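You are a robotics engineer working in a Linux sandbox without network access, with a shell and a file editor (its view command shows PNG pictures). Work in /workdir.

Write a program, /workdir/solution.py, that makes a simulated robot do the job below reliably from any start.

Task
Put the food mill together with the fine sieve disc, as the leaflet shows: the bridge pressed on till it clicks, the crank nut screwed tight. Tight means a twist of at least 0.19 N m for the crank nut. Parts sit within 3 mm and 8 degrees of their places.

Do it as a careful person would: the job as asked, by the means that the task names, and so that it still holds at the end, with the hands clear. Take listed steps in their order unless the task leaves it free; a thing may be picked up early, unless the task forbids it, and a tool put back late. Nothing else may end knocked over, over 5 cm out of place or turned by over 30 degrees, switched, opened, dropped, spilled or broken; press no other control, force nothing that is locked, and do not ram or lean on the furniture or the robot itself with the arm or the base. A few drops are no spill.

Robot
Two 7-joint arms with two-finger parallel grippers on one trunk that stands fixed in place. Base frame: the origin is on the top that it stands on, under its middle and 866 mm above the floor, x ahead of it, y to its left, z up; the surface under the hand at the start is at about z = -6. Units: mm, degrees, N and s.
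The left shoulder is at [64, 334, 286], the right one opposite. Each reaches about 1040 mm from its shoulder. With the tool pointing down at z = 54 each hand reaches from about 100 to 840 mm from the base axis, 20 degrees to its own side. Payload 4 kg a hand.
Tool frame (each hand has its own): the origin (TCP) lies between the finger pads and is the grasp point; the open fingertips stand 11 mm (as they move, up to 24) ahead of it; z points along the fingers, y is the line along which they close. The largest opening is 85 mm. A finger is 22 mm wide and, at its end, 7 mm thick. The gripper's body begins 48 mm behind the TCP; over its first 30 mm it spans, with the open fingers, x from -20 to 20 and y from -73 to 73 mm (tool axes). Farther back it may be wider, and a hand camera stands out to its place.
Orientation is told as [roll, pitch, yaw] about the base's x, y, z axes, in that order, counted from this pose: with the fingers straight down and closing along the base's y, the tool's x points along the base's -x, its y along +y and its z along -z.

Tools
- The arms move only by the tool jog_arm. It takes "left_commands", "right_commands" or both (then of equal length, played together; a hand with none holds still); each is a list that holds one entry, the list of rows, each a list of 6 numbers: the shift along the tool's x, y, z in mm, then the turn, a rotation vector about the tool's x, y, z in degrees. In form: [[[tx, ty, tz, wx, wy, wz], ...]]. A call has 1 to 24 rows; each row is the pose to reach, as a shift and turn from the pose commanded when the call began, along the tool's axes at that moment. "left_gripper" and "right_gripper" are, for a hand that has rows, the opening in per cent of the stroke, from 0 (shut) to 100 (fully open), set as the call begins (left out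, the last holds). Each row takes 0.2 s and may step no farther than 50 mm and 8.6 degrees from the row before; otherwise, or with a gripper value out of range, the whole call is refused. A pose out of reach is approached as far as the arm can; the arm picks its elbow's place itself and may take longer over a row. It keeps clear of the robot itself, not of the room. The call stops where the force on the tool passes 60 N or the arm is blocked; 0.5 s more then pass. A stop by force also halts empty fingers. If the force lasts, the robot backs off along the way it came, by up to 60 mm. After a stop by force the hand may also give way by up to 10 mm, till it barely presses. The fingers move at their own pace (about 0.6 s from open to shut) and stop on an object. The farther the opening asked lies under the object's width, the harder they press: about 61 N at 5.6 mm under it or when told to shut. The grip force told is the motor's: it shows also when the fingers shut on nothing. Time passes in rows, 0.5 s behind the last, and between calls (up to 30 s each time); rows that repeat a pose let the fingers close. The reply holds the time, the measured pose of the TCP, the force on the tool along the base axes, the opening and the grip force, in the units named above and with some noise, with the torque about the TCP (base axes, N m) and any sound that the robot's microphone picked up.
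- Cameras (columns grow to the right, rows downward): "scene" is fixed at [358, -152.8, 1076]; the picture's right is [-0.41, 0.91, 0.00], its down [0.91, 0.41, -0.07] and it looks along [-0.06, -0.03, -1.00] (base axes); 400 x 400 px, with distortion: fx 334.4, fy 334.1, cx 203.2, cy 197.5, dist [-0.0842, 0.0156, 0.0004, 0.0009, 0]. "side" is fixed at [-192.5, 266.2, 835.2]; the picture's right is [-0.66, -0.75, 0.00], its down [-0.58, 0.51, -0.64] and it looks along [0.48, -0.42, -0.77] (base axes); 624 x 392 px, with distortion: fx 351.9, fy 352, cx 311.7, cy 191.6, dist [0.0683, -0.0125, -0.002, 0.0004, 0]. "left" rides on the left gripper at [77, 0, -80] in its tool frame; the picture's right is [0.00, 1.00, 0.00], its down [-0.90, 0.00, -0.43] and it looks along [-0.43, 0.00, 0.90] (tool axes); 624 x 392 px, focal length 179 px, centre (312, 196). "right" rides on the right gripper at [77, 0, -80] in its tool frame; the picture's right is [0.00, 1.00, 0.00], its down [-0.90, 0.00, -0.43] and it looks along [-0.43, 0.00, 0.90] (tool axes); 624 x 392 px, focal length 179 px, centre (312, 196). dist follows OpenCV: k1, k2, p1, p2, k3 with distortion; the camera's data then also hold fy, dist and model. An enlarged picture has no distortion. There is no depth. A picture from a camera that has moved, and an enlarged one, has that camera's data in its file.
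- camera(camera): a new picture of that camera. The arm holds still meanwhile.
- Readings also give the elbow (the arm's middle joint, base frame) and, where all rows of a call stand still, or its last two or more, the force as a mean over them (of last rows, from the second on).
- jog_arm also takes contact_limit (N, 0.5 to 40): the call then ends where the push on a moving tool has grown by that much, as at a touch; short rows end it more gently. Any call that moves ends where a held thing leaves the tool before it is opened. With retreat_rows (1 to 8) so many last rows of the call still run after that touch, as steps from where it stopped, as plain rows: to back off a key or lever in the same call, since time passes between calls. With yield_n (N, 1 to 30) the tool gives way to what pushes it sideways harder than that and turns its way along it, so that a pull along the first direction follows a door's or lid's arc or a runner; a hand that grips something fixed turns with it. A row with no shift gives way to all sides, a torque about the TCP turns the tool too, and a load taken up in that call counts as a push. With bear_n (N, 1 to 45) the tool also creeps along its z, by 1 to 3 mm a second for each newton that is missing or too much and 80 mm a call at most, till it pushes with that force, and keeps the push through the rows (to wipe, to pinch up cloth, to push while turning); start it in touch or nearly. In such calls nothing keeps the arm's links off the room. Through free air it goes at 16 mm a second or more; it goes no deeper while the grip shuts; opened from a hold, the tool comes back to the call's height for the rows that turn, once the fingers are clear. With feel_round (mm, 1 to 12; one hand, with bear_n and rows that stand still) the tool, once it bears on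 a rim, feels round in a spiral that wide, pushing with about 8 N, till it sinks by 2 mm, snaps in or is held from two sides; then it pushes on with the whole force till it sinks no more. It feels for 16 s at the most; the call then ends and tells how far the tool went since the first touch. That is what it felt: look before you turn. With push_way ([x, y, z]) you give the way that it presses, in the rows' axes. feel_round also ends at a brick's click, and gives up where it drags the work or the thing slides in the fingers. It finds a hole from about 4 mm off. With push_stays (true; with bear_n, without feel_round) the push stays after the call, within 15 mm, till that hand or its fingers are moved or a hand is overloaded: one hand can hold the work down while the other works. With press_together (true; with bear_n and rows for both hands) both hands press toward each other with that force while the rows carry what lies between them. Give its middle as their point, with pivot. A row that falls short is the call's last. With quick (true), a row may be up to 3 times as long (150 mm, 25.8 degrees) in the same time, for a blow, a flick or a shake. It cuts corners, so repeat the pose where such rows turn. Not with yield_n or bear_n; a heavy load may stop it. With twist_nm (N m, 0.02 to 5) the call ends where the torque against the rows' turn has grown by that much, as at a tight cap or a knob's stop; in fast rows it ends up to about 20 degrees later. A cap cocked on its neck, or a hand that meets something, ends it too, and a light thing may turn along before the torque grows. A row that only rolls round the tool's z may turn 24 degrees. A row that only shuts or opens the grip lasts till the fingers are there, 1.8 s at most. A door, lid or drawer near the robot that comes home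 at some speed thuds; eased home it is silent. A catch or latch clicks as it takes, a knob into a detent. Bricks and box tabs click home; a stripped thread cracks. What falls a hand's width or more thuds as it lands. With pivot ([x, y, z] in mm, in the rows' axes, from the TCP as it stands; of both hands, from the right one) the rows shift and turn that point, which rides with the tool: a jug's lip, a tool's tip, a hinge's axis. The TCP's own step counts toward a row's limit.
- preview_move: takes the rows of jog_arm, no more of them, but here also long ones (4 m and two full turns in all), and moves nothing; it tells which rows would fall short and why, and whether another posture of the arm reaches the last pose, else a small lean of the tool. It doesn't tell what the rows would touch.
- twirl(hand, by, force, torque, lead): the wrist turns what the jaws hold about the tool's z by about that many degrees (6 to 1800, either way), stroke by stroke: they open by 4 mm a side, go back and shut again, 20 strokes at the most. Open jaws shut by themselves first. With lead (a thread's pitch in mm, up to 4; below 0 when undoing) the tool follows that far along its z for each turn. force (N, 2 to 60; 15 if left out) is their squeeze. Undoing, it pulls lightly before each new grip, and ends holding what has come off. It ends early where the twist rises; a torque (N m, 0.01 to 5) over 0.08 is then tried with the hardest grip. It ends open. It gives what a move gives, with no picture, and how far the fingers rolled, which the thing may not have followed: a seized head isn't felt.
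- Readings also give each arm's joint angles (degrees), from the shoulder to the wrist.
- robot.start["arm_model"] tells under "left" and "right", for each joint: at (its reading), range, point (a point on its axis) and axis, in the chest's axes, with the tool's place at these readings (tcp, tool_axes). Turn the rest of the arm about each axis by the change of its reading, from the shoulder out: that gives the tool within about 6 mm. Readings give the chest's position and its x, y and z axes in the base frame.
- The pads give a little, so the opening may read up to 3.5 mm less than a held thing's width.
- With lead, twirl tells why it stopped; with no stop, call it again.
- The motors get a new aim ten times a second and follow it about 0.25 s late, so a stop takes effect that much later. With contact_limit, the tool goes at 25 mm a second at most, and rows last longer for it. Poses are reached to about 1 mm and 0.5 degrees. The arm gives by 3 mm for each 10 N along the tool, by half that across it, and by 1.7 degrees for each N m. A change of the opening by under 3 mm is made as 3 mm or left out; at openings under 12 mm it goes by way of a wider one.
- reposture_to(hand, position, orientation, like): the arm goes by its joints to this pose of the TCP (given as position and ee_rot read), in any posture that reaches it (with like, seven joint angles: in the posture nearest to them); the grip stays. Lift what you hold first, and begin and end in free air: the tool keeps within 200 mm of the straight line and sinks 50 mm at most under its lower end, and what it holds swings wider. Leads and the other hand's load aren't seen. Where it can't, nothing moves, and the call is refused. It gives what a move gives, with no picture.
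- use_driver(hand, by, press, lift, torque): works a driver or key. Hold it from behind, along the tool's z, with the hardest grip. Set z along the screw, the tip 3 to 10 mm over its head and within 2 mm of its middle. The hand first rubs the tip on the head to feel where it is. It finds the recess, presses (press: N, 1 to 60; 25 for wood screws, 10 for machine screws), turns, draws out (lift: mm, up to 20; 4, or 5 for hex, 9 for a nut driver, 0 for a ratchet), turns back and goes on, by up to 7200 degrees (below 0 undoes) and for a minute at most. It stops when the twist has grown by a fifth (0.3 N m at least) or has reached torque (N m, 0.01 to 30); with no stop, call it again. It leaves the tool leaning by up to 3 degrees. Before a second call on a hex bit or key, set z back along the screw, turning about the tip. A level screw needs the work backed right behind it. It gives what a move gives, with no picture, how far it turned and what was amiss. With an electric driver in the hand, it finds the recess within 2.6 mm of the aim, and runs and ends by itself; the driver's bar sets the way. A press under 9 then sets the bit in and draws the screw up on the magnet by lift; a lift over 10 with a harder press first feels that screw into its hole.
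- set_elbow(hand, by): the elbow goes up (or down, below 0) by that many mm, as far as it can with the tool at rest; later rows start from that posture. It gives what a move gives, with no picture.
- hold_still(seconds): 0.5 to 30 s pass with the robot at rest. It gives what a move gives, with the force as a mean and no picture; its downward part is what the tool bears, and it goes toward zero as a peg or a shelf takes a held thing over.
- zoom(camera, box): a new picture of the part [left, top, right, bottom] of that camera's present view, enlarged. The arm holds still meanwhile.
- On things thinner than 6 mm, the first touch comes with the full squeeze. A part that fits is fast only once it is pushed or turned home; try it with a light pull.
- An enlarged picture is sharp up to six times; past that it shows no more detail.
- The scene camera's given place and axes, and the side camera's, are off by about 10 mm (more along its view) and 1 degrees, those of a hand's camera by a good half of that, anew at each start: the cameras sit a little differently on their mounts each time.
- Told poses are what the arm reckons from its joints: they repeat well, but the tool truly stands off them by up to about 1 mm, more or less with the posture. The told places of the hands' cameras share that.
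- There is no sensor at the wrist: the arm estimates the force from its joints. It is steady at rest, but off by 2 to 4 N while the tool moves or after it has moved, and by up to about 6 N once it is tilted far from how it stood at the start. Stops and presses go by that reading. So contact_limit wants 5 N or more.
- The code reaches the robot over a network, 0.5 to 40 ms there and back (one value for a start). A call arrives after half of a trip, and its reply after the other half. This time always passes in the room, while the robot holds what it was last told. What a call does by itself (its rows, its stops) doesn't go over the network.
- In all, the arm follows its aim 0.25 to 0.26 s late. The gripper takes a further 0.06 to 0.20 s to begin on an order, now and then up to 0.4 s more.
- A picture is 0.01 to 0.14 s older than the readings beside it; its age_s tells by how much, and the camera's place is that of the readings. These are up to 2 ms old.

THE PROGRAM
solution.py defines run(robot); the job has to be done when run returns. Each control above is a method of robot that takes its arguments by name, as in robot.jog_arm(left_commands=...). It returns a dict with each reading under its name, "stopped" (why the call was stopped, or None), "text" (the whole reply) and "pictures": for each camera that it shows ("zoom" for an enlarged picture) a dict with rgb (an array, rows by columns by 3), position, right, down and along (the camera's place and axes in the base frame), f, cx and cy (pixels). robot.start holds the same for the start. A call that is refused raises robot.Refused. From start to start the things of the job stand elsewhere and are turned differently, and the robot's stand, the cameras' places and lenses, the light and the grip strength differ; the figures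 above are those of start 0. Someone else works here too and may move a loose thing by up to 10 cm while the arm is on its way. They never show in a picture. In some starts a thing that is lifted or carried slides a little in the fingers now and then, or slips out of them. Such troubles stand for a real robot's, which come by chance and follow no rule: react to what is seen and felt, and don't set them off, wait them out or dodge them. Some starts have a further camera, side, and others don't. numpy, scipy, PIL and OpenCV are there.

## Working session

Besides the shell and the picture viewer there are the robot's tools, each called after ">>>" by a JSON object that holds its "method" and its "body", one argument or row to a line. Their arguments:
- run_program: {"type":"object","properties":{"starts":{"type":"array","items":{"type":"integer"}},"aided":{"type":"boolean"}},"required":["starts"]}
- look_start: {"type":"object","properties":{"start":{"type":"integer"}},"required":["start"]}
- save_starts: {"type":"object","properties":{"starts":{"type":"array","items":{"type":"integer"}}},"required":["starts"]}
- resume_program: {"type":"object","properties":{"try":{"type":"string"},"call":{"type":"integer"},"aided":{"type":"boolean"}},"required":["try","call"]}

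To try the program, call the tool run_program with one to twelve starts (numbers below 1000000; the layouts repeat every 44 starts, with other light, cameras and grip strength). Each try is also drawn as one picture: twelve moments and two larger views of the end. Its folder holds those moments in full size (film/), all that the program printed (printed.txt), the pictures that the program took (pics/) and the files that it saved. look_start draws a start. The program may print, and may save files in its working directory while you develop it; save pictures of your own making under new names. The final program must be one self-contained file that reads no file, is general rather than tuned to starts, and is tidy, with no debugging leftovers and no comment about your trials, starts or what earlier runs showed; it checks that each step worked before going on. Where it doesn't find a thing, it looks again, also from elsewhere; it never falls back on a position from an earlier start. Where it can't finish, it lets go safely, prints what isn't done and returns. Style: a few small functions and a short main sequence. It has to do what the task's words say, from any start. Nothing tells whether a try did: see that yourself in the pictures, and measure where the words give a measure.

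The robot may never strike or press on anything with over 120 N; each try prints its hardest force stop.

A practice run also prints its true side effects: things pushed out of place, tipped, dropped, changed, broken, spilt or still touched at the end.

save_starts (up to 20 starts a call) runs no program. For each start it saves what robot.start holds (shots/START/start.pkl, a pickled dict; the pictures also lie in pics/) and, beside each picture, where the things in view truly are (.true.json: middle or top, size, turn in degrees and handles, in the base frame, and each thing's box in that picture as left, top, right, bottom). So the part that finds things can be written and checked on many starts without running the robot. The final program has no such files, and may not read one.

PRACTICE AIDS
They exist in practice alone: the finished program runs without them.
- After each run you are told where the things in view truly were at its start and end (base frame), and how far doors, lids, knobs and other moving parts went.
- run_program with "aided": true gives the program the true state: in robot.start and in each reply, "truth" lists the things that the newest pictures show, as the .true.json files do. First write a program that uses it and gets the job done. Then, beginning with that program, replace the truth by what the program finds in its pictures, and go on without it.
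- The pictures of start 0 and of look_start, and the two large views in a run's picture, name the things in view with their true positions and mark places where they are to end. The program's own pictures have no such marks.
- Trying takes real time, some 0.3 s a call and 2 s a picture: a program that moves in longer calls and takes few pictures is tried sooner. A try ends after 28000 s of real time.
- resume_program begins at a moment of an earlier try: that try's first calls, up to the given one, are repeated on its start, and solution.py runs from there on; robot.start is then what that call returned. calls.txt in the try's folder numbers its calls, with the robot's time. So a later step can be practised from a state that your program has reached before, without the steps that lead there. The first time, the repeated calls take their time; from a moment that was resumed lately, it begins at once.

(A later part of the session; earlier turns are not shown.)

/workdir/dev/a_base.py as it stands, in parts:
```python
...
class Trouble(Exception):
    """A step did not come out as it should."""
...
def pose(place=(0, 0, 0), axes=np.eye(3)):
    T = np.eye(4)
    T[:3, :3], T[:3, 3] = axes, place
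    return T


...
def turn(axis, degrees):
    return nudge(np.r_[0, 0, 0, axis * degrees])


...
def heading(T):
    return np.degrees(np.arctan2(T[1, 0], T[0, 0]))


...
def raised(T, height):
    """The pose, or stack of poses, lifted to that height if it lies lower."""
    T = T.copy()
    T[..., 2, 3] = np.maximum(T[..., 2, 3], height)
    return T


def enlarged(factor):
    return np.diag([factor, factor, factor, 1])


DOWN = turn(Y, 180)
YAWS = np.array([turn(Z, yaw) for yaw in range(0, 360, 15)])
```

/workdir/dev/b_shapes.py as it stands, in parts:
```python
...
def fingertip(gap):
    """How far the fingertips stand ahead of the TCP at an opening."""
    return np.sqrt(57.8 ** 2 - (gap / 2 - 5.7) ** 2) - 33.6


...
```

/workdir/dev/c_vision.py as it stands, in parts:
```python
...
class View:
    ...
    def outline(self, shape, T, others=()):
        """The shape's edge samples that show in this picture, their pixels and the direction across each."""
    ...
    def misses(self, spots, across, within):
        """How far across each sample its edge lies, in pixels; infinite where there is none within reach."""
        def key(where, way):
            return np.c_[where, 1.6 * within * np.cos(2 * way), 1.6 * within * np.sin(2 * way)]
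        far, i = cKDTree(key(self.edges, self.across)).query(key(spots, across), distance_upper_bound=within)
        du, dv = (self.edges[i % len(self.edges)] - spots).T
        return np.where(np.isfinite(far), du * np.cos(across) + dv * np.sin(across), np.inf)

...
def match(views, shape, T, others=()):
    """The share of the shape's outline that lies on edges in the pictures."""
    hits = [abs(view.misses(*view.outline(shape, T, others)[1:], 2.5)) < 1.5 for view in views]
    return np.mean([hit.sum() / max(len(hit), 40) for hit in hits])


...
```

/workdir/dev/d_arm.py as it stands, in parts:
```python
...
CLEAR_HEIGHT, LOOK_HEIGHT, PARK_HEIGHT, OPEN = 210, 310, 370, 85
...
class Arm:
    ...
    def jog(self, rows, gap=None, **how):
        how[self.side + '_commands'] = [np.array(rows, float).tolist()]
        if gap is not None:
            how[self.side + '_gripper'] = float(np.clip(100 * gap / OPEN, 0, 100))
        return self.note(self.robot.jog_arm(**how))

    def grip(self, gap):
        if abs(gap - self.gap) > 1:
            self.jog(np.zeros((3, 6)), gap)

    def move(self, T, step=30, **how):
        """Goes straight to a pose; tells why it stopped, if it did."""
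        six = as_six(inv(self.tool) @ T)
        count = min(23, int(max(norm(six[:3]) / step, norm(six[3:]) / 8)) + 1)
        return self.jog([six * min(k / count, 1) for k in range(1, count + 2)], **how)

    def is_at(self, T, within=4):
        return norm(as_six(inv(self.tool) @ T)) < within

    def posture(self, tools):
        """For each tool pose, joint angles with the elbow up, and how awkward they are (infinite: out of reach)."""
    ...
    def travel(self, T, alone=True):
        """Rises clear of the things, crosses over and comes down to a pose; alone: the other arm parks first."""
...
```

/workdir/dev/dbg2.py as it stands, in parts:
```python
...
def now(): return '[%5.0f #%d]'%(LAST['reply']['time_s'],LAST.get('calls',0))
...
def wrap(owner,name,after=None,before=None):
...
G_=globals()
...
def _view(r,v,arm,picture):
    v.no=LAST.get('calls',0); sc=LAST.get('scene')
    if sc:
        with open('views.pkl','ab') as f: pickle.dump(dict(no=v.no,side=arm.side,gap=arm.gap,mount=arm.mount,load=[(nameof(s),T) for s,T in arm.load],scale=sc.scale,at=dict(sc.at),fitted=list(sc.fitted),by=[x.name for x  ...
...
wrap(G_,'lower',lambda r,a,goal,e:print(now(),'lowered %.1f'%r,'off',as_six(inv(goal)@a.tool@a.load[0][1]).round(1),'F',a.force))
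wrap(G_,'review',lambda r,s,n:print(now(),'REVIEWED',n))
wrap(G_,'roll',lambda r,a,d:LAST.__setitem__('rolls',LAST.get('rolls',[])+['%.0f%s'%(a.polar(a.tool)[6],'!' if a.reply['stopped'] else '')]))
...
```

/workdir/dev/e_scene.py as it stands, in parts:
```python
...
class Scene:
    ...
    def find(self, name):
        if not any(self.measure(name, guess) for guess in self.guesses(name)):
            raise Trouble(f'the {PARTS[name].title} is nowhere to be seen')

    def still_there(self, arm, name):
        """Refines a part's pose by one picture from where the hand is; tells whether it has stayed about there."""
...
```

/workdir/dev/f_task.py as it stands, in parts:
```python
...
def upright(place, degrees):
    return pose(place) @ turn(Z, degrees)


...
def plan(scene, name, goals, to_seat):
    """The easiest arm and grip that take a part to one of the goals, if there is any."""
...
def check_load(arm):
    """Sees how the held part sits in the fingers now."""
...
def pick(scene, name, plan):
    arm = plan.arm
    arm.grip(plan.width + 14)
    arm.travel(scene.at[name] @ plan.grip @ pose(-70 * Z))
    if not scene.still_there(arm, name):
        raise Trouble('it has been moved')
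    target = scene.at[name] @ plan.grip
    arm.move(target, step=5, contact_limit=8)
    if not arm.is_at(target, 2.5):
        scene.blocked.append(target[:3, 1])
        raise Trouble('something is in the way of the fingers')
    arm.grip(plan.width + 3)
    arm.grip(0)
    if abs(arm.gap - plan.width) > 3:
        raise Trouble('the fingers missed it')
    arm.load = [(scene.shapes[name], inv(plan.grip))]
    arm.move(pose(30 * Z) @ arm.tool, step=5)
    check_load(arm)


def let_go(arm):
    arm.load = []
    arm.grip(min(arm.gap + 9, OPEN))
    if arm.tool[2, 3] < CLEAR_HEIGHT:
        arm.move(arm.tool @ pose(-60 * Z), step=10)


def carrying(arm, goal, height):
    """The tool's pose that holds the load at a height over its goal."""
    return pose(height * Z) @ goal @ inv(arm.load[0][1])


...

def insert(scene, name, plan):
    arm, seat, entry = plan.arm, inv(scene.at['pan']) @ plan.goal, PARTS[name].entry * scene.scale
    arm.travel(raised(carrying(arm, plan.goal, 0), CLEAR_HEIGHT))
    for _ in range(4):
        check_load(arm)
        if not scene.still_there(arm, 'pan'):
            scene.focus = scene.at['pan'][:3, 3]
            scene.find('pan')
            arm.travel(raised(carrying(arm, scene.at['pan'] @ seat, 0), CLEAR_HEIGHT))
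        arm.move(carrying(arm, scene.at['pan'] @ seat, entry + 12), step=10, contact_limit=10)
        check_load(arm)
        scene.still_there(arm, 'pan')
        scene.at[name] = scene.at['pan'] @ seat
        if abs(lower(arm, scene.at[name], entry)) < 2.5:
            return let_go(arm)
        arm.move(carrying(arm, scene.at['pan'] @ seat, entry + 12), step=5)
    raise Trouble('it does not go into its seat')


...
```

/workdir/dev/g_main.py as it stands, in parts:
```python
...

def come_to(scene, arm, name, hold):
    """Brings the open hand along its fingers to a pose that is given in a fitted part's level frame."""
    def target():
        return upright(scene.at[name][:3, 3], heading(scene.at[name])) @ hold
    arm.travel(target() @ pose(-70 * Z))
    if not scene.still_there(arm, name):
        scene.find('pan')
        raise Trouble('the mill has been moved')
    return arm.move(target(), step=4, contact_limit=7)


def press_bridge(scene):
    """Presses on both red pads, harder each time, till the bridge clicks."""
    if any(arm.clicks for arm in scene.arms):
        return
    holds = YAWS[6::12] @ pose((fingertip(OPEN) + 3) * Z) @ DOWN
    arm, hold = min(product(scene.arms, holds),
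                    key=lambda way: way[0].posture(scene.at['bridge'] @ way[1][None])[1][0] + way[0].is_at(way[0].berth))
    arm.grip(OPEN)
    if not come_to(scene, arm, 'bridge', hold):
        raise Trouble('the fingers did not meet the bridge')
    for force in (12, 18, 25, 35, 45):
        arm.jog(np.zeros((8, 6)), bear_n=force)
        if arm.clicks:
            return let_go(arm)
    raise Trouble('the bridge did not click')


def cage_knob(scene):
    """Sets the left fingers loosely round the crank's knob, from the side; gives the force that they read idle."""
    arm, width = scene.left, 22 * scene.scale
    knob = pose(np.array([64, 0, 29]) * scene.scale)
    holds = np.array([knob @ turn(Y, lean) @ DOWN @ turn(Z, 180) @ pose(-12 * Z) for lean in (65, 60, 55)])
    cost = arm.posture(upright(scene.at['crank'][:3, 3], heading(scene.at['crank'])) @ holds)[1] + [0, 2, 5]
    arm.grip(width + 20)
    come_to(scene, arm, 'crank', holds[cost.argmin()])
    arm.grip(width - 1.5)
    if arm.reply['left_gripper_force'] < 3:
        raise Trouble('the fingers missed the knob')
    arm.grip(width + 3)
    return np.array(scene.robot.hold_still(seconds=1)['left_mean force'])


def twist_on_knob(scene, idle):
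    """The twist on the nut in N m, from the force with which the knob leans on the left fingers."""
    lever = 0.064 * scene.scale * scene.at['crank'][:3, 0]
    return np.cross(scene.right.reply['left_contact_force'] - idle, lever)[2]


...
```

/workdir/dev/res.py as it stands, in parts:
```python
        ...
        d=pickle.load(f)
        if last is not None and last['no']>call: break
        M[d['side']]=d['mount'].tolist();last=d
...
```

View /workdir/tmp/m.png

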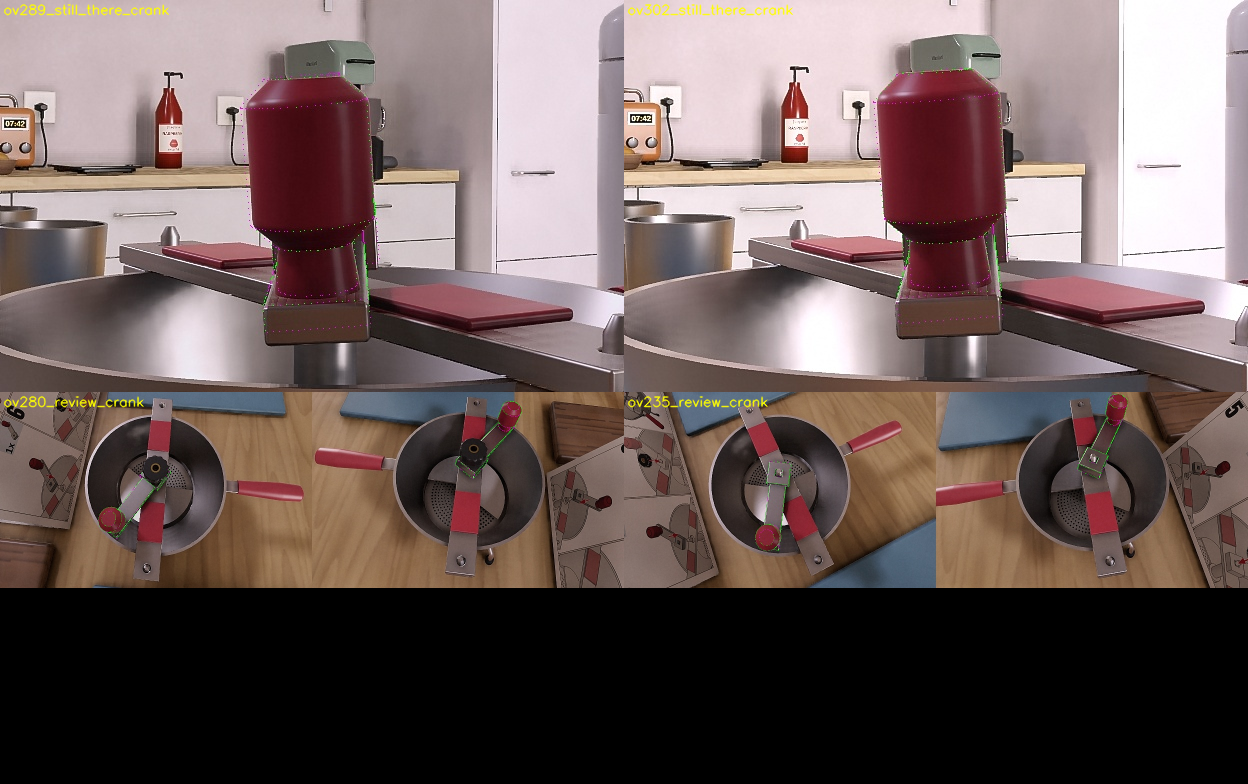

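```bash
cd /workdir && python3 - <<'E'
s=open('/workdir/dev/c_vision.py').read()
s=s.replace('''    hits = [abs(view.misses(*view.outline(shape, T, others)[1:], 2.5)) < 1.5 for view in views]
    return np.mean([hit.sum() / max(len(hit), 40) for hit in hits])
''','''    shares = []
    for view in views:
        slack = max(1.5, 0.45 * view.focal / norm((T - view.camera)[:3, 3]))
        hits = abs(view.misses(*view.outline(shape, T, others)[1:], slack + 1)) < slack
        shares.append(hits.sum() / max(len(hits), 40))
    return np.mean(shares)
''')
open('/workdir/dev/c_vision.py','w').write(s)
s=open('/workdir/dev/g_main.py').read()
a=s.index("def come_to(");b=s.index("def twist_on_knob")
s=s[:a]+'''def press_bridge(scene):
    """Presses on both red pads, harder each time, till the bridge clicks."""
    if any(arm.clicks for arm in scene.arms):
        return
    holds = YAWS[6::12] @ pose((fingertip(OPEN) + 3) * Z) @ DOWN
    arm, hold = min(product(scene.arms, holds),
                    key=lambda way: way[0].posture(scene.at['pan'] @ way[1][None])[1][0] + way[0].is_at(way[0].berth))
    arm.grip(OPEN)
    hover(scene, arm, hold)
    arm.move(scene.at['pan'] @ pose(20 * Z) @ hold, step=5, contact_limit=8)
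    if not arm.move(scene.at['pan'] @ hold, step=2, contact_limit=6):
        raise Trouble('the fingers did not meet the bridge')
    for force in (12, 18, 25, 35, 45):
        arm.jog(np.zeros((8, 6)), bear_n=force)
        if arm.clicks:
            return let_go(arm)
    raise Trouble('the bridge did not click')


def cage_knob(scene):
    """Sets the left fingers loosely round the crank's knob, from the side; gives the force that they read idle."""
    arm, width, crank = scene.left, 22 * scene.scale, scene.at['crank']
    knob = upright(crank[:3] @ enlarged(scene.scale) @ (64, 0, 32, 1), heading(crank))
    holds = np.array([knob @ turn(Y, lean) @ DOWN @ turn(Z, 180) @ pose(-12 * Z) for lean in (65, 60, 55)])
    hold = holds[(arm.posture(holds)[1] + [0, 2, 5]).argmin()]
    arm.grip(width + 20)
    arm.travel(hold @ pose(-50 * Z))
    if arm.move(hold, step=5, contact_limit=10):
        raise Trouble('something is in the way of the fingers')
    arm.shut_on(width)
    arm.grip(arm.gap + 3.5)
    return np.array(scene.robot.hold_still(seconds=1)['left_mean force'])


'''+s[b:]
s=s.replace('''    arm.grip(width + 3)
    arm.grip(0)
    if abs(arm.gap - width) > 3:
        raise Trouble('the fingers missed the nut')
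''','''    arm.shut_on(width)
''')
open('/workdir/dev/g_main.py','w').write(s)
s=open('/workdir/dev/f_task.py').read()
s=s.replace('''    arm.grip(plan.width + 3)
    arm.grip(0)
    if abs(arm.gap - plan.width) > 3:
        raise Trouble('the fingers missed it')
''','''    arm.shut_on(plan.width)
''')
s=s.replace('''def insert(''','''def hover(scene, arm, hold):
    """Goes high over a pose that is given in the pan's frame, and follows the pan if it has been moved."""
    arm.travel(raised(scene.at['pan'] @ hold, CLEAR_HEIGHT))
    if not scene.still_there(arm, 'pan'):
        scene.focus = scene.at['pan'][:3, 3]
        scene.find('pan')
        arm.travel(raised(scene.at['pan'] @ hold, CLEAR_HEIGHT))


def insert(''')
a=s.index("    arm.travel(raised(carrying(arm, plan.goal, 0), CLEAR_HEIGHT))");b=s.index("        arm.move(carrying(arm, scene.at['pan'] @ seat, entry + 12), step=10")
s=s[:a]+'''    hover(scene, arm, carrying(arm, seat, 0))
    for _ in range(4):
        check_load(arm)
'''+s[b:]
open('/workdir/dev/f_task.py','w').write(s)
s=open('/workdir/dev/d_arm.py').read()
s=s.replace('''    def move(''','''    def shut_on(self, width):
        self.grip(width + 3)
        self.grip(0)
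        if abs(self.gap - width) > 3:
            raise Trouble('the fingers missed it')

    def move(''')
open('/workdir/dev/d_arm.py','w').write(s)
s=open('/workdir/dev/dbg2.py').read()
s=s.replace("wrap(G_,'review',lambda r,s,n:print(now(),'REVIEWED',n))","""class Dummy: pass
wrap(G_,'attempt',lambda r,s,t,*a:(print(now(),'STEP',t,r),_view(0,Dummy(),s.right,0)))""")
open('/workdir/dev/dbg2.py','w').write(s)
s=open('/workdir/dev/res.py').read()
s=s.replace("if last is not None and last['no']>call: break","if d['no']>call: break")
open('/workdir/dev/res.py','w').write(s)
E
python3 dev/res.py 022_start0 280 7
```

```text
(no output)
```

>>> {"method": "resume_program", "body": {
  "try": "022_start0",
  "call": 280
}}

```text
start 0: the program ran to its end; ended at 825 s after 166 calls; force stops 0; side effects: none; picture: runs/024_start0/film.png
truly, at the start (base frame, mm): food mill pan middle [346.0, -70.0, 47.0], turned -81.0 degrees; fine sieve disc middle [168.0, 180.0, 21.0], turned -136.0 degrees; mill paddle middle [335.0, -265.0, 48.0], turned -50.0 degrees; mill crank middle [391.0, -415.0, 36.0], turned -80.0 degrees; mill bridge middle [470.0, -335.0, 20.0], turned -80.0 degrees; crank nut middle [261.0, -474.0, 13.0], turned 109.0 degrees; nutcracker lever middle [655.0, 117.0, 189.0], turned to -0.0 degrees (shut 0.0, open 62.0); food mill leaflet middle [619.0, -178.0, 126.0], turned -81.0 degrees; hazelnut cup middle [376.0, -571.0, 31.0], turned -111.0 degrees; food mill right board middle [384.0, -351.0, 15.0], turned -80.0 degrees
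truly, at the end (base frame, mm): food mill pan middle [333.0, -56.0, 47.0], turned -91.0 degrees; fine sieve disc middle [376.0, -56.0, 36.0], turned 84.0 degrees; mill paddle middle [388.0, -54.0, 72.0], turned -81.0 degrees; mill crank middle [409.0, -47.0, 120.0], turned 16.0 degrees; mill bridge middle [377.0, -56.0, 94.0], turned -90.0 degrees; crank nut middle [379.0, -56.0, 118.0], turned -78.0 degrees; nutcracker lever middle [655.0, 117.0, 189.0], turned to -0.0 degrees (shut 0.0, open 62.0); nutcracker middle [626.0, 112.0, 28.0], turned -81.0 degrees; food mill left board middle [277.0, 179.0, 0.0], turned -81.0 degrees; coarse sieve disc middle [327.0, 243.0, 21.0], turned -81.0 degrees; food mill leaflet middle [619.0, -178.0, 126.0], turned -81.0 degrees; hazelnut cup middle [376.0, -571.0, 31.0], turned -111.0 degrees; citrus press lever middle [629.0, 357.0, 319.0], turned to -0.0 degrees (shut 0.0, open 65.0); citrus press middle [591.0, 348.0, 89.0], turned -78.0 degrees; oat cup middle [402.0, -729.0, 31.0], turned -111.0 degrees; juice glass middle [212.0, 359.0, 37.0], turned 99.0 degrees
truly, parts that move: nutcracker lever turns from 0 (shut) to 62 (open) degrees: -0 at the start, -0 to -0 on the way, -0 at the end; citrus press lever turns from 0 (shut) to 65 (open) degrees: -0 at the start, -0 to -0 on the way, -0 at the end; spinner lid turns from 0 (shut) to 100 (open) degrees: -0 at the start, -0 to -0 on the way, -0 at the end; raclette grill power button slides from 0 (shut) to 3 (open) mm: -0 at the start, -0 to -0 on the way, -0 at the end; spinner basket turns from 0 (shut) to 360 (open) degrees: -0 at the start, -0 to -0 on the way, -0 at the end; nut mill crank turns from 0 (shut) to 360 (open) degrees: 0 at the start, 0 to 0 on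 the way, 0 at the end
.6] 141.9
[  688 #362] stroke inf 90:0.031 45:0.039 -0:0.020 -45:0.020 -90:0.026 -135:0.023  [388.7 -61.9 137. ] [ 1.5 -0.9  1.4]
[  700 #367] grip_nut 26.9 [388.6 -62.5 137.7] [ 1.5 -1.   0. ] 141.5
[  711 #373] stroke inf 90:0.027 45:0.019 -0:0.017 -45:0.024 -90:0.014 -135:0.103  [388.4 -62.3 137.1] [-0.7 -4.8  1.5]
[  722 #378] grip_nut 26.9 [389.  -62.2 138.6] [ 1.5 -0.6  0.8] 141.9
[  728 #384] stroke 92.95426831710637 90:0.188 70:0.243 63:0.240 56:0.226 49:0.262 42:0.297  [388.7 -61.4 138.2] [-0.1  1.   0.7]
[  735 #388] grip_nut 26.9 [389.2 -62.3 138.5] [ 2.5 -1.   0.7] 142.4
[  741 #394] stroke 79.48333583612524 90:0.249 84:0.274 77:0.280 69:0.272 63:0.286 56:0.310  [387.8 -60.9 138.5] [-2.1  1.2  2.6]
[  748 #398] grip_nut 24.8 [389.3 -62.3 137.7] [ 0.8  0.3 -0.1] 142.1
[  750 #399] stroke 44.375866490051365 91:0.396  [386.9 -59.8 138. ] [-3.1  2.6 -0.4]
[  757 #403] grip_nut 26.5 [392.7 -64.9 138.6] [0.2 0.8 1.4] 141.6
   >>> [  757 #404] jog_arm  stopped in row 4 (right hand): the torque grew by the amount asked; the commanded pose is now the measured one
   >>> [  759 #405] jog_arm  stopped in row 3 (right hand): the torque grew by the amount asked; the commanded pose is now the measured one
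   >>> [  760 #406] jog_arm  stopped in row 3 (right hand): the torque grew by the amount asked; the commanded pose is now the measured one
   >>> [  761 #407] jog_arm  stopped in row 4 (right hand): the torque grew by the amount asked; the commanded pose is now the measured one
[  764 #408] stroke 100.90644757199122 111!:0.126 101!:0.065 92!:0.028 78!:0.002 34:0.643  [373.2 -48.9 144.3] [-9.9  0.4  8.3]
   fit [  771 #413] still_there nut 0.05 [384.5 -60.4 115.1] up[ 0. -0.] h148.2 d [ 5.2  1.  -0.3 -0.   0.   2.6]
[  771 #413] TROUBLE the nut is not where it was ['run', 'attempt', 'tighten_nut', 'stroke', 'grip_nut']
screw the crank nut tight: the nut is not where it was
[  793 #425] TROUBLE something is in the way of the fingers ['<module>', 'run', 'run', 'attempt', 'tighten_nut', 'cage_knob']
screw the crank nut tight: something is in the way of the fingers
[  806 #434] TROUBLE the fingers missed it ['run', 'run', 'attempt', 'tighten_nut', 'cage_knob', 'shut_on']
screw the crank nut tight: the fingers missed it
[  820 #443] TROUBLE the fingers missed it ['run', 'run', 'attempt', 'tighten_nut', 'cage_knob', 'shut_on']
screw the crank nut tight: the fingers missed it
[  825 #446] STEP screw the crank nut tight False
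FAILED screw the crank nut tight
cpu 1
```

```bash
cd /workdir; head -16 runs/024_start0/printed.txt; for i in 012 013 014 015 016 017 018 019; do echo == $i; sed -n '/^def run(robot)/,$p' runs/${i}_start23/solution.py | cut -c1-200 | head -30; done | tail -110
```

```text
[  546 #293] caged 25.3 lean 65 [ -0.9  53.3 -13.5 101.4 -59.4  65.4 -30.8] [-0.26  1.18 -1.44]
   fit [  557 #298] still_there nut 0.86 [389.4 -62.5 115.3] up[0.1 0. ] h145.6 d [ 1.5 -0.5 -0.2  0.1 -0.   1.6]
[  563 #301] grip_nut 24.8 [389.6 -62.  138.3] [ 0.3 -2.3  1.7] 142.1
[  574 #307] stroke inf 90:0.019 45:0.011 0:0.017 -45:0.019 -90:0.022 -135:0.022  [389.4 -62.4 137.4] [0.2 0.1 1.2]
[  586 #312] grip_nut 25.5 [389.1 -62.6 137.9] [ 1.6 -2.7  1.2] 141.4
[  596 #318] stroke inf 90:0.017 45:0.013 -0:0.019 -45:0.030 -90:0.022 -135:0.025  [389.2 -62.5 137.3] [ 0.3 -1.   1.2]
[  608 #323] grip_nut 26.0 [388.8 -62.9 138.5] [ 1.4 -1.4 -0.8] 141.9
[  619 #329] stroke inf 90:0.019 45:0.016 -0:0.025 -45:0.017 -90:0.028 -135:0.025  [389.  -63.  137.9] [-1.5 -2.7  1.7]
[  631 #334] grip_nut 26.5 [389.2 -63.  138.5] [2.4 1.3 1.2] 141.9
[  642 #340] stroke inf 90:0.016 45:0.021 -0:0.027 -45:0.032 -90:0.013 -135:0.019  [389.2 -62.8 138. ] [1.1 1.1 2.7]
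[  654 #345] grip_nut 26.9 [389.5 -62.3 138.2] [-0.4 -1.6  1.2] 141.7
[  664 #351] stroke inf 90:0.032 45:0.021 -1:0.029 -45:0.035 -90:0.018 -135:0.026  [388.6 -62.8 137.1] [-1.1 -2.7  2.7]
[  677 #356] grip_nut 26.9 [389.2 -62.2 137.9] [ 1.  -0.4  1.6] 141.9
[  688 #362] stroke inf 90:0.031 45:0.039 -0:0.020 -45:0.020 -90:0.026 -135:0.023  [388.7 -61.9 137. ] [ 1.5 -0.9  1.4]
[  700 #367] grip_nut 26.9 [388.6 -62.5 137.7] [ 1.5 -1.   0. ] 141.5
[  711 #373] stroke inf 90:0.027 45:0.019 -0:0.017 -45:0.024 -90:0.014 -135:0.103  [388.4 -62.3 137.1] [-0.7 -4.8  1.5]
== 012
def run(robot):
    L,R=resumed(robot);A=R
    show(A,'start');snapshot(A,'start');tr(robot)
    A.jog(np.zeros((8,6)),bear_n=5);show(A,'bear');snapshot(A,'bear');tr(robot)
    for i in range(6):
        A.note(robot.twirl(hand='right',by=360,force=20,lead=1.0,torque=0.25));show(A,'twirl');snapshot(A,'tw');tr(robot)
        if A.reply['stopped']: break
== 013
def run(robot):
    L,R=resumed(robot);A=R;s=.936
    t=truth(robot.camera(camera='right'))['mill crank']
    C=pose(t['centre'])@turn(Z,t['yaw'])@pose(-s*np.array((32,0,22.4)))
    T=np.array([C@pose(s*np.array((64,0,31)))@turn(Y,lean)@DOWN@turn(Z,roll)@pose(-14*Z) for lean in (60,70) for roll in (0,180)])
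    q,c=L.posture(T);print(q,c,[apply(k,L.mount[None,:3,3]) for k in T])
    T=T[1]
    L.grip(42);L.travel(T@pose(-150*Z));show(L,'pre')
    L.move(T@pose(-40*Z));show(L,'near');snapshot(L,'near',(100,0,524,270))
    L.move(T,step=5,contact_limit=10);show(L,'at')
    L.grip(23);show(L,'cage');snapshot(L,'cage',(100,0,524,270))
    for i in range(10):
        A.note(robot.twirl(hand='right',by=360,force=20,lead=1.0,torque=0.25));show(A,'twirl');snapshot(A,'tw');tr(robot)
        L.note(A.reply);show(L,'left')
        if A.reply['stopped']: break
    snapshot(L,'end',(100,0,524,270))
== 014
def run(robot):
    L,R=resumed(robot);A=R;s=.936
    t=truth(robot.camera(camera='right'))['mill crank']
    C=pose(t['centre'])@turn(Z,t['yaw'])@pose(-s*np.array((32,0,22.4)))
    T=np.array([C@pose(s*np.array((64,0,31)))@turn(Y,lean)@DOWN@turn(Z,roll)@pose(-12*Z) for lean in (55,) for roll in (0,180)])
    q,c=L.posture(T);print(q,c,[apply(k,L.mount[None,:3,3]) for k in T])
    T=T[1]
    L.grip(42);L.travel(T@pose(-150*Z));show(L,'pre')
    L.move(T@pose(-40*Z));show(L,'near');snapshot(L,'near',(100,0,524,270))
    L.move(T,step=5,contact_limit=10);show(L,'at')
    L.grip(23);show(L,'cage');snapshot(L,'cage',(100,0,524,270))
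    for i in range(10):
        A.note(robot.twirl(hand='right',by=360,force=20,lead=1.0,torque=0.25));show(A,'twirl');snapshot(A,'tw');tr(robot)
        L.note(A.reply);show(L,'left')
        if A.reply['stopped']: break
    snapshot(L,'end',(100,0,524,270))
== 015
def run(robot):
    L,R=resumed(robot);A=R
    A.move(pose((423.8,141,135.2))@turn(Z,53)@DOWN);A.jog([[0,0,0,0,0,-24*k] for k in (1,2,3,3)]);show(A)
    A.grip(0)
    def rd(tag):
        r=robot.hold_still(seconds=1);A.note(r);L.note(r)
        t=truth(robot.camera(camera='right'))
        print(tag,r['right_ee_rot'][2],'w',A.gap,'RT',A.torque[2],'RF',r['right_mean force'],'LF',r['left_mean force'],'tang %.2f'%(np.array(r['left_mean force'])@turn(Z,62-90)[:3,0]),'nut',t['crank n
    rd('0')
    for i in range(26):
        d=24 if i<6 else 8
        A.jog([[0,0,0,0,0,d]]*2);h=[l for l in A.reply['text'].split('\n') if 'heard' in l or 'stopp' in l];rd(str(h))
    A.grip(38);rd('open')
== 016
def run(robot):
    L,R=resumed(robot);A=R
    A.move(pose((423.8,141,135.2))@turn(Z,53)@DOWN);A.jog([[0,0,0,0,0,-24*k] for k in list(range(1,12))+[11]]);show(A);print(A.joints)
    A.grip(0)
    def rd(tag):
        r=robot.hold_still(seconds=1);A.note(r);L.note(r)
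        t=truth(robot.camera(camera='right'))
        print(tag,r['right_ee_rot'][2],'w',A.gap,'RT',A.torque[2],'Nm %.2f'%((np.array(r['left_mean force'])@turn(Z,62-90)[:3,0]-.86)*.06),'nut',t['crank nut']['yaw'],t['crank nut']['centre'],'crank',
    rd('0')
    for i in range(22):
        d=24 if i<2 else 10
        A.jog([[0,0,0,0,0,d]]*2);h=[l for l in A.reply['text'].split('\n') if 'heard' in l or 'stopp' in l or 'reach' in l];rd(str(h))
    A.grip(38);rd('open');A.grip(0)
    for i in range(8):
        A.jog([[0,0,0,0,0,-8]]*2);rd('undo')
== 017
def run(robot):
    robot=Ears(robot);L,R=resumed(robot);A=R
    A.move(pose((423.8,141,135.2))@turn(Z,53)@DOWN);A.jog([[0,0,0,0,0,-22.7*k] for k in list(range(1,12))+[11]]);show(A);print(A.joints)
    A.grip(0)
    def rd(tag):
        r=robot.hold_still(seconds=.5);A.note(r);L.note(r)
        t=truth(robot.camera(camera='right'))
        print(tag,r['right_ee_rot'][2],'w',A.gap,'RT',A.torque[2],'Nm %.2f'%((np.array(r['left_mean force'])@turn(Z,62-90)[:3,0]-.86)*.06),'rel',(t['mill paddle']['yaw']-t['crank nut']['yaw'])%360,t['
    rd('0')
    for i in range(20):
        d=24 if i<2 else 10
        A.jog([[0,0,0,0,0,d]]*2);rd('')
        if i in (1,5,8,10,12,19): snapshot(L,'l%d'%i,(260,20,364,86))
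== 018
def run(robot):
    robot=Ears(robot);L,R=resumed(robot);A=R
    A.grip(38);A.jog([[0,0,0,0,0,-22.5*k] for k in list(range(1,15))+[14]]);show(A);print(A.joints)
    A.grip(0)
    def rd(tag):
        r=robot.hold_still(seconds=.5);A.note(r);L.note(r)
        t=truth(robot.camera(camera='right'))
        print(tag,r['right_ee_rot'][2],'w',A.gap,'RT',A.torque[2],'Nm %.2f'%((np.array(r['left_mean force'])@turn(Z,62-90)[:3,0]-.86)*.06),'rel',(t['mill paddle']['yaw']-t['crank nut']['yaw'])%360,t['
    rd('0')
    for i in range(16):
        d=20
        A.jog([[0,0,0,0,0,d]]*2);rd('')
== 019
def run(robot):
    robot=Ears(robot);L,R=resumed(robot);A=R;tr(robot)
    T=A.tool
    A.grip(38);show(A,'open');tr(robot)
    robot.hold_still(seconds=20);tr(robot)
    A.move(pose((2,2,0))@T@turn(Z,40));A.grip(0);show(A,'shut');tr(robot)
    A.move(pose(6*Z)@A.tool,step=2);show(A,'up');tr(robot)
    print(A.reply.keys())
```

View /workdir/runs/024_start0/ov413_still_there_nut.jpg

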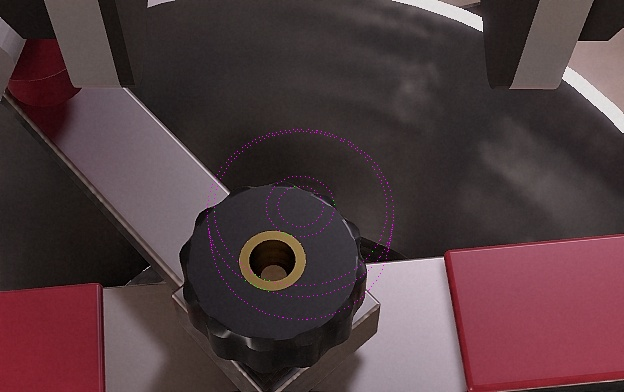

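```bash
cd /workdir && for i in 015 016 017 018; do echo == $i; cut -c1-150 runs/${i}_start23/printed.txt | sed 's/RF.*tang/tang/' | cut -c1-110; done
```

```text
== 015
    r 584.8 [424.  141.4 135. ] [-0.3, 0.2, 125.0] w 37.1 0.1 F [-0.7 -0.5  1.6] T [-0.03 -0.2   0.  ]
0 125.0 w 26.1 RT 0.01 tang 0.85 nut -103.0 [424.0, 141.0, 113.0] crank 62.0 [382.0, 147.0]
[] 100.9 w 26.1 RT 0.02 tang 0.87 nut -127.0 [424.0, 141.0, 113.0] crank 62.0 [382.0, 147.0]
[] 77.0 w 26.1 RT 0.02 tang 0.87 nut -151.0 [424.0, 141.0, 113.0] crank 62.0 [382.0, 147.0]
[] 53.0 w 26.1 RT 0.1 tang 2.37 nut -175.0 [424.0, 141.0, 113.0] crank 62.0 [382.0, 147.0]
[] 29.2 w 26.1 RT 0.28 tang 5.37 nut 162.0 [423.0, 141.0, 113.0] crank 58.0 [381.0, 147.0]
[] 16.6 w 26.1 RT 0.29 tang 6.06 nut 150.0 [422.0, 142.0, 113.0] crank 58.0 [381.0, 148.0]
[] 16.5 w 26.1 RT 0.26 tang 5.50 nut 150.0 [422.0, 142.0, 113.0] crank 58.0 [381.0, 148.0]
[] 16.5 w 26.1 RT 0.24 tang 5.04 nut 150.0 [423.0, 141.0, 113.0] crank 59.0 [381.0, 147.0]
[] 16.4 w 26.1 RT 0.22 tang 4.68 nut 150.0 [423.0, 141.0, 113.0] crank 59.0 [381.0, 147.0]
[] 16.4 w 26.1 RT 0.19 tang 4.25 nut 150.0 [423.0, 141.0, 113.0] crank 59.0 [381.0, 147.0]
[] 16.3 w 26.1 RT 0.16 tang 3.95 nut 150.0 [423.0, 141.0, 113.0] crank 59.0 [381.0, 147.0]
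[] 16.3 w 26.1 RT 0.15 tang 3.70 nut 150.0 [423.0, 141.0, 113.0] crank 60.0 [381.0, 147.0]
[] 16.3 w 26.1 RT 0.13 tang 3.45 nut 150.0 [423.0, 141.0, 113.0] crank 60.0 [381.0, 147.0]
[] 16.3 w 26.1 RT 0.14 tang 3.34 nut 150.0 [423.0, 141.0, 113.0] crank 60.0 [381.0, 147.0]
[] 16.3 w 26.1 RT 0.14 tang 3.35 nut 150.0 [423.0, 141.0, 113.0] crank 60.0 [381.0, 147.0]
[] 16.3 w 26.1 RT 0.13 tang 3.32 nut 150.0 [423.0, 141.0, 113.0] crank 60.0 [381.0, 147.0]
[] 16.2 w 26.1 RT 0.13 tang 3.29 nut 150.0 [423.0, 141.0, 113.0] crank 60.0 [381.0, 147.0]
[] 16.2 w 26.1 RT 0.14 tang 3.30 nut 150.0 [423.0, 141.0, 113.0] crank 60.0 [381.0, 147.0]
[] 16.2 w 26.1 RT 0.13 tang 3.27 nut 150.0 [423.0, 141.0, 113.0] crank 60.0 [381.0, 147.0]
[] 16.2 w 26.1 RT 0.13 tang 3.34 nut 150.0 [423.0, 141.0, 113.0] crank 60.0 [381.0, 147.0]
[] 16.2 w 26.1 RT 0.14 tang 3.29 nut 150.0 [423.0, 141.0, 113.0] crank 60.0 [381.0, 147.0]
[] 16.2 w 26.1 RT 0.13 tang 3.22 nut 150.0 [423.0, 141.0, 113.0] crank 60.0 [381.0, 147.0]
[] 16.2 w 26.1 RT 0.13 tang 3.24 nut 150.0 [423.0, 141.0, 113.0] crank 60.0 [381.0, 147.0]
[] 16.2 w 26.1 RT 0.1 tang 2.76 nut 150.0 [423.0, 141.0, 113.0] crank 60.0 [381.0, 147.0]
[] 16.2 w 26.1 RT 0.1 tang 2.65 nut 150.0 [423.0, 141.0, 113.0] crank 60.0 [381.0, 147.0]
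[] 16.2 w 26.1 RT 0.1 tang 2.57 nut 150.0 [423.0, 141.0, 113.0] crank 60.0 [381.0, 147.0]
[] 16.2 w 26.1 RT 0.09 tang 2.53 nut 150.0 [423.0, 141.0, 113.0] crank 60.0 [381.0, 147.0]
open 16.0 w 37.8 RT 0.02 tang 1.09 nut 151.0 [423.0, 142.0, 113.0] crank 61.0 [381.0, 147.0]
== 016
    r 588.1 [423.7 140.4 135. ] [0.3, 0.1, -42.9] w 37.1 0.0 F [-0.1 -0.6  0.7] T [ 0.1  -0.1   0.02]
[ 28.1  59.7 -59.3  66.2  49.3  78.1  55.5]
0 -42.9 w 25.4 RT 0.06 Nm -0.00 nut -103.0 [424.0, 141.0, 113.0] crank 62.0 [382.0, 147.0]
[] -67.2 w 25.4 RT 0.02 Nm 0.01 nut -127.0 [424.0, 141.0, 113.0] crank 62.0 [382.0, 147.0]
[] -91.1 w 25.4 RT 0.11 Nm -0.01 nut -151.0 [424.0, 141.0, 113.0] crank 62.0 [382.0, 147.0]
[] -101.3 w 25.4 RT 0.05 Nm -0.00 nut -162.0 [424.0, 140.0, 113.0] crank 62.0 [382.0, 147.0]
[] -110.9 w 25.4 RT 0.03 Nm 0.05 nut -171.0 [424.0, 140.0, 113.0] crank 62.0 [382.0, 147.0]
[] -120.8 w 25.4 RT 0.11 Nm 0.14 nut 179.0 [424.0, 140.0, 113.0] crank 61.0 [382.0, 147.0]
[] -130.9 w 25.4 RT 0.2 Nm 0.21 nut 169.0 [423.0, 140.0, 113.0] crank 60.0 [382.0, 147.0]
[] -140.7 w 25.4 RT 0.25 Nm 0.27 nut 159.0 [423.0, 141.0, 113.0] crank 59.0 [381.0, 148.0]
[] -150.5 w 25.4 RT 0.35 Nm 0.34 nut 149.0 [422.0, 142.0, 113.0] crank 58.0 [381.0, 148.0]
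[] -160.3 w 25.4 RT 0.4 Nm 0.43 nut 139.0 [422.0, 143.0, 113.0] crank 56.0 [380.0, 148.0]
[] -170.2 w 25.4 RT 0.45 Nm 0.50 nut 130.0 [421.0, 144.0, 113.0] crank 54.0 [380.0, 148.0]
[] 179.9 w 25.7 RT 0.62 Nm 0.56 nut 124.0 [420.0, 144.0, 114.0] crank 53.0 [379.0, 149.0]
[] 169.4 w 26.1 RT 0.43 Nm 0.38 nut 126.0 [420.0, 143.0, 113.0] crank 55.0 [379.0, 148.0]
[] 159.0 w 25.4 RT 0.14 Nm 0.10 nut 129.0 [421.0, 142.0, 113.0] crank 58.0 [379.0, 148.0]
[] 149.0 w 24.6 RT 0.18 Nm 0.18 nut 125.0 [421.0, 143.0, 113.0] crank 58.0 [379.0, 148.0]
[] 139.1 w 24.6 RT 0.15 Nm 0.18 nut 115.0 [421.0, 143.0, 113.0] crank 58.0 [379.0, 148.0]
[] 129.3 w 24.6 RT 0.18 Nm 0.22 nut 106.0 [421.0, 143.0, 113.0] crank 57.0 [379.0, 148.0]
[] 119.3 w 24.6 RT 0.17 Nm 0.24 nut 96.0 [421.0, 143.0, 113.0] crank 57.0 [379.0, 148.0]
[] 109.2 w 24.6 RT 0.23 Nm 0.26 nut 86.0 [421.0, 144.0, 113.0] crank 57.0 [379.0, 148.0]
[] 99.5 w 24.6 RT 0.32 Nm 0.30 nut 77.0 [421.0, 145.0, 113.0] crank 56.0 [379.0, 149.0]
[] 89.4 w 24.2 RT 0.33 Nm 0.31 nut 67.0 [421.0, 145.0, 113.0] crank 56.0 [379.0, 149.0]
[] 79.4 w 24.2 RT 0.34 Nm 0.33 nut 57.0 [421.0, 145.0, 113.0] crank 56.0 [379.0, 149.0]
[] 69.6 w 24.2 RT 0.33 Nm 0.36 nut 47.0 [422.0, 145.0, 113.0] crank 56.0 [379.0, 149.0]
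open 69.7 w 38.2 RT 0.04 Nm 0.03 nut 51.0 [422.0, 143.0, 113.0] crank 60.0 [379.0, 148.0]
undo 76.8 w 24.6 RT -0.04 Nm -0.06 nut 56.0 [424.0, 142.0, 113.0] crank 65.0 [381.0, 146.0]
undo 84.4 w 24.6 RT -0.22 Nm -0.18 nut 62.0 [426.0, 141.0, 113.0] crank 68.0 [383.0, 144.0]
undo 92.4 w 24.6 RT -0.26 Nm -0.18 nut 70.0 [426.0, 141.0, 113.0] crank 68.0 [383.0, 144.0]
undo 100.4 w 24.6 RT -0.19 Nm -0.18 nut 78.0 [426.0, 141.0, 113.0] crank 67.0 [383.0, 144.0]
undo 108.5 w 24.6 RT -0.17 Nm -0.17 nut 86.0 [426.0, 142.0, 113.0] crank 67.0 [383.0, 144.0]
undo 116.5 w 24.6 RT -0.15 Nm -0.15 nut 95.0 [425.0, 142.0, 113.0] crank 66.0 [383.0, 144.0]
undo 124.3 w 24.6 RT -0.1 Nm -0.14 nut 102.0 [425.0, 141.0, 113.0] crank 66.0 [383.0, 144.0]
undo 132.6 w 24.6 RT 0.0 Nm -0.13 nut 111.0 [426.0, 142.0, 113.0] crank 66.0 [383.0, 144.0]
== 017
    r 587.7 [424.1 141.  134.7] [0.3, 0.0, -57.3] w 37.1 0.0 F [-0.2 -0.5  0.2] T [ 0.05 -0.07  0.12]
[ 28.6  59.4 -58.2  65.9  48.6  77.9  41.6]
0 -57.3 w 26.1 RT 0.1 Nm -0.00 rel 71.0 [424.0, 141.0, 113.0] [106.0, 120.0] crank 94.0 [94.0, 138.0] 1 [21.0,
 -81.2 w 26.1 RT -0.02 Nm 0.01 rel 94.0 [424.0, 141.0, 113.0] [106.0, 120.0] crank 95.0 [94.0, 137.0] 1 [22.0,
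 -105.3 w 26.1 RT 0.09 Nm 0.02 rel 118.0 [424.0, 141.0, 113.0] [106.0, 120.0] crank 95.0 [94.0, 137.0] 1 [22.0
 -115.5 w 26.1 RT 0.01 Nm 0.01 rel 128.0 [424.0, 141.0, 113.0] [106.0, 120.0] crank 95.0 [94.0, 137.0] 1 [22.0
 -125.5 w 26.1 RT -0.01 Nm 0.04 rel 138.0 [424.0, 141.0, 113.0] [106.0, 120.0] crank 95.0 [94.0, 137.0] 1 [22.
 -135.2 w 26.1 RT 0.09 Nm 0.14 rel 146.0 [424.0, 141.0, 113.0] [106.0, 120.0] crank 95.0 [94.0, 137.0] 1 [22.0
 -145.1 w 26.1 RT 0.13 Nm 0.20 rel 155.0 [424.0, 141.0, 113.0] [106.0, 120.0] crank 95.0 [94.0, 137.0] 1 [22.0
 -155.0 w 26.1 RT 0.29 Nm 0.28 rel 164.0 [423.0, 141.0, 113.0] [106.0, 120.0] crank 95.0 [95.0, 137.0] 0 [22.0
 -165.1 w 26.1 RT 0.18 Nm 0.21 rel 166.0 [423.0, 141.0, 113.0] [106.0, 120.0] crank 96.0 [94.0, 137.0] 1 [22.0
 -175.6 w 24.6 RT 0.01 Nm -0.02 rel 167.0 [424.0, 141.0, 113.0] [106.0, 120.0] crank 95.0 [94.0, 137.0] 1 [22.
 174.9 w 24.6 RT 0.11 Nm 0.07 rel 174.0 [424.0, 141.0, 113.0] [106.0, 120.0] crank 96.0 [94.0, 137.0] 1 [22.0,
 165.0 w 24.6 RT 0.23 Nm 0.07 rel 184.0 [424.0, 141.0, 113.0] [106.0, 120.0] crank 95.0 [94.0, 138.0] 1 [22.0,
 154.7 w 24.6 RT 0.13 Nm 0.11 rel 195.0 [424.0, 141.0, 113.0] [107.0, 120.0] crank 95.0 [95.0, 138.0] 1 [22.0,
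 144.9 w 24.6 RT 0.11 Nm 0.13 rel 204.0 [424.0, 141.0, 114.0] [107.0, 121.0] crank 95.0 [96.0, 138.0] 1 [23.0,
 134.7 w 24.6 RT 0.18 Nm 0.13 rel 213.0 [424.0, 141.0, 113.0] [107.0, 120.0] crank 96.0 [95.0, 138.0] 1 [23.0,
 125.1 w 24.6 RT 0.24 Nm 0.15 rel 223.0 [424.0, 141.0, 114.0] [107.0, 120.0] crank 96.0 [96.0, 138.0] 1 [23.0,
 114.8 w 24.6 RT 0.19 Nm 0.18 rel 233.0 [424.0, 141.0, 114.0] [107.0, 120.0] crank 95.0 [96.0, 138.0] 0 [23.0,
 105.0 w 24.2 RT 0.21 Nm 0.21 rel 242.0 [423.0, 141.0, 114.0] [107.0, 121.0] crank 95.0 [96.0, 138.0] 0 [23.0,
 95.0 w 24.2 RT 0.31 Nm 0.23 rel 252.0 [423.0, 142.0, 114.0] [107.0, 120.0] crank 95.0 [96.0, 138.0] 0 [23.0, 
 85.1 w 24.2 RT 0.25 Nm 0.25 rel 260.0 [423.0, 142.0, 114.0] [107.0, 120.0] crank 96.0 [96.0, 138.0] 0 [23.0, 
 75.1 w 24.2 RT 0.36 Nm 0.27 rel 270.0 [423.0, 142.0, 114.0] [107.0, 121.0] crank 95.0 [96.0, 138.0] 0 [23.0, 
== 018
    r 640.7 [423.4 141.  135.4] [0.4, -0.2, 29.4] w 38.2 0.1 F [-0.8 -0.1  0.9] T [-0.12 -0.18  0.08]
[ 26.1  64.  -69.2  66.   57.7  83.  124. ]
0 29.4 w 25.0 RT 0.1 Nm 0.03 rel 270.0 [424.0, 141.0, 113.0] crank 96.0 [94.0, 137.0] 1
 9.8 w 25.0 RT 0.24 Nm 0.23 rel 287.0 [423.0, 141.0, 113.0] crank 96.0 [94.0, 137.0] 1
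 -9.9 w 25.0 RT 0.27 Nm 0.22 rel 307.0 [423.0, 141.0, 112.0] crank 96.0 [94.0, 137.0] 1
 -30.0 w 25.0 RT 0.38 Nm 0.27 rel 326.0 [423.0, 142.0, 113.0] crank 96.0 [94.0, 137.0] 1
 -49.7 w 25.0 RT 0.31 Nm 0.30 rel 346.0 [423.0, 142.0, 113.0] crank 96.0 [94.0, 138.0] 1
 -69.8 w 25.0 RT 0.38 Nm 0.38 rel 4.0 [422.0, 142.0, 113.0] crank 96.0 [93.0, 138.0] 2
 -89.5 w 26.1 RT 0.48 Nm 0.43 rel 8.0 [421.0, 145.0, 114.0] crank 96.0 [94.0, 139.0] 3
 -110.2 w 24.6 RT 0.16 Nm 0.19 rel 7.0 [424.0, 142.0, 113.0] crank 96.0 [93.0, 138.0] 2
 -129.0 w 25.7 RT 0.6 Nm 0.59 rel 8.0 [421.0, 147.0, 114.0] crank 96.0 [93.0, 139.0] 3
 -150.4 w 24.6 RT 0.0 Nm 0.02 rel 7.0 [423.0, 142.0, 113.0] crank 97.0 [93.0, 138.0] 2
 -169.0 w 25.0 RT 0.56 Nm 0.54 rel 7.0 [419.0, 145.0, 113.0] crank 97.0 [95.0, 138.0] 1
 169.9 w 26.1 RT 0.25 Nm 0.23 rel 8.0 [419.0, 143.0, 113.0] crank 96.0 [95.0, 139.0] 2
 149.9 w 24.2 RT 0.31 Nm 0.33 rel 8.0 [418.0, 145.0, 113.0] crank 97.0 [95.0, 139.0] 3
 130.6 w 25.7 RT 0.57 Nm 0.51 rel 8.0 [415.0, 151.0, 115.0] crank 97.0 [96.0, 141.0] 4
 109.4 w 0.0 RT 0.1 Nm 0.04 rel 8.0 [414.0, 161.0, 117.0] crank 96.0 [93.0, 143.0] 8
 89.6 w 0.0 RT 0.08 Nm 0.08 rel 8.0 [413.0, 164.0, 117.0] crank 95.0 [93.0, 143.0] 9
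 69.6 w 0.0 RT -0.14 Nm 0.08 rel 7.0 [414.0, 163.0, 117.0] crank 96.0 [93.0, 143.0] 9
```

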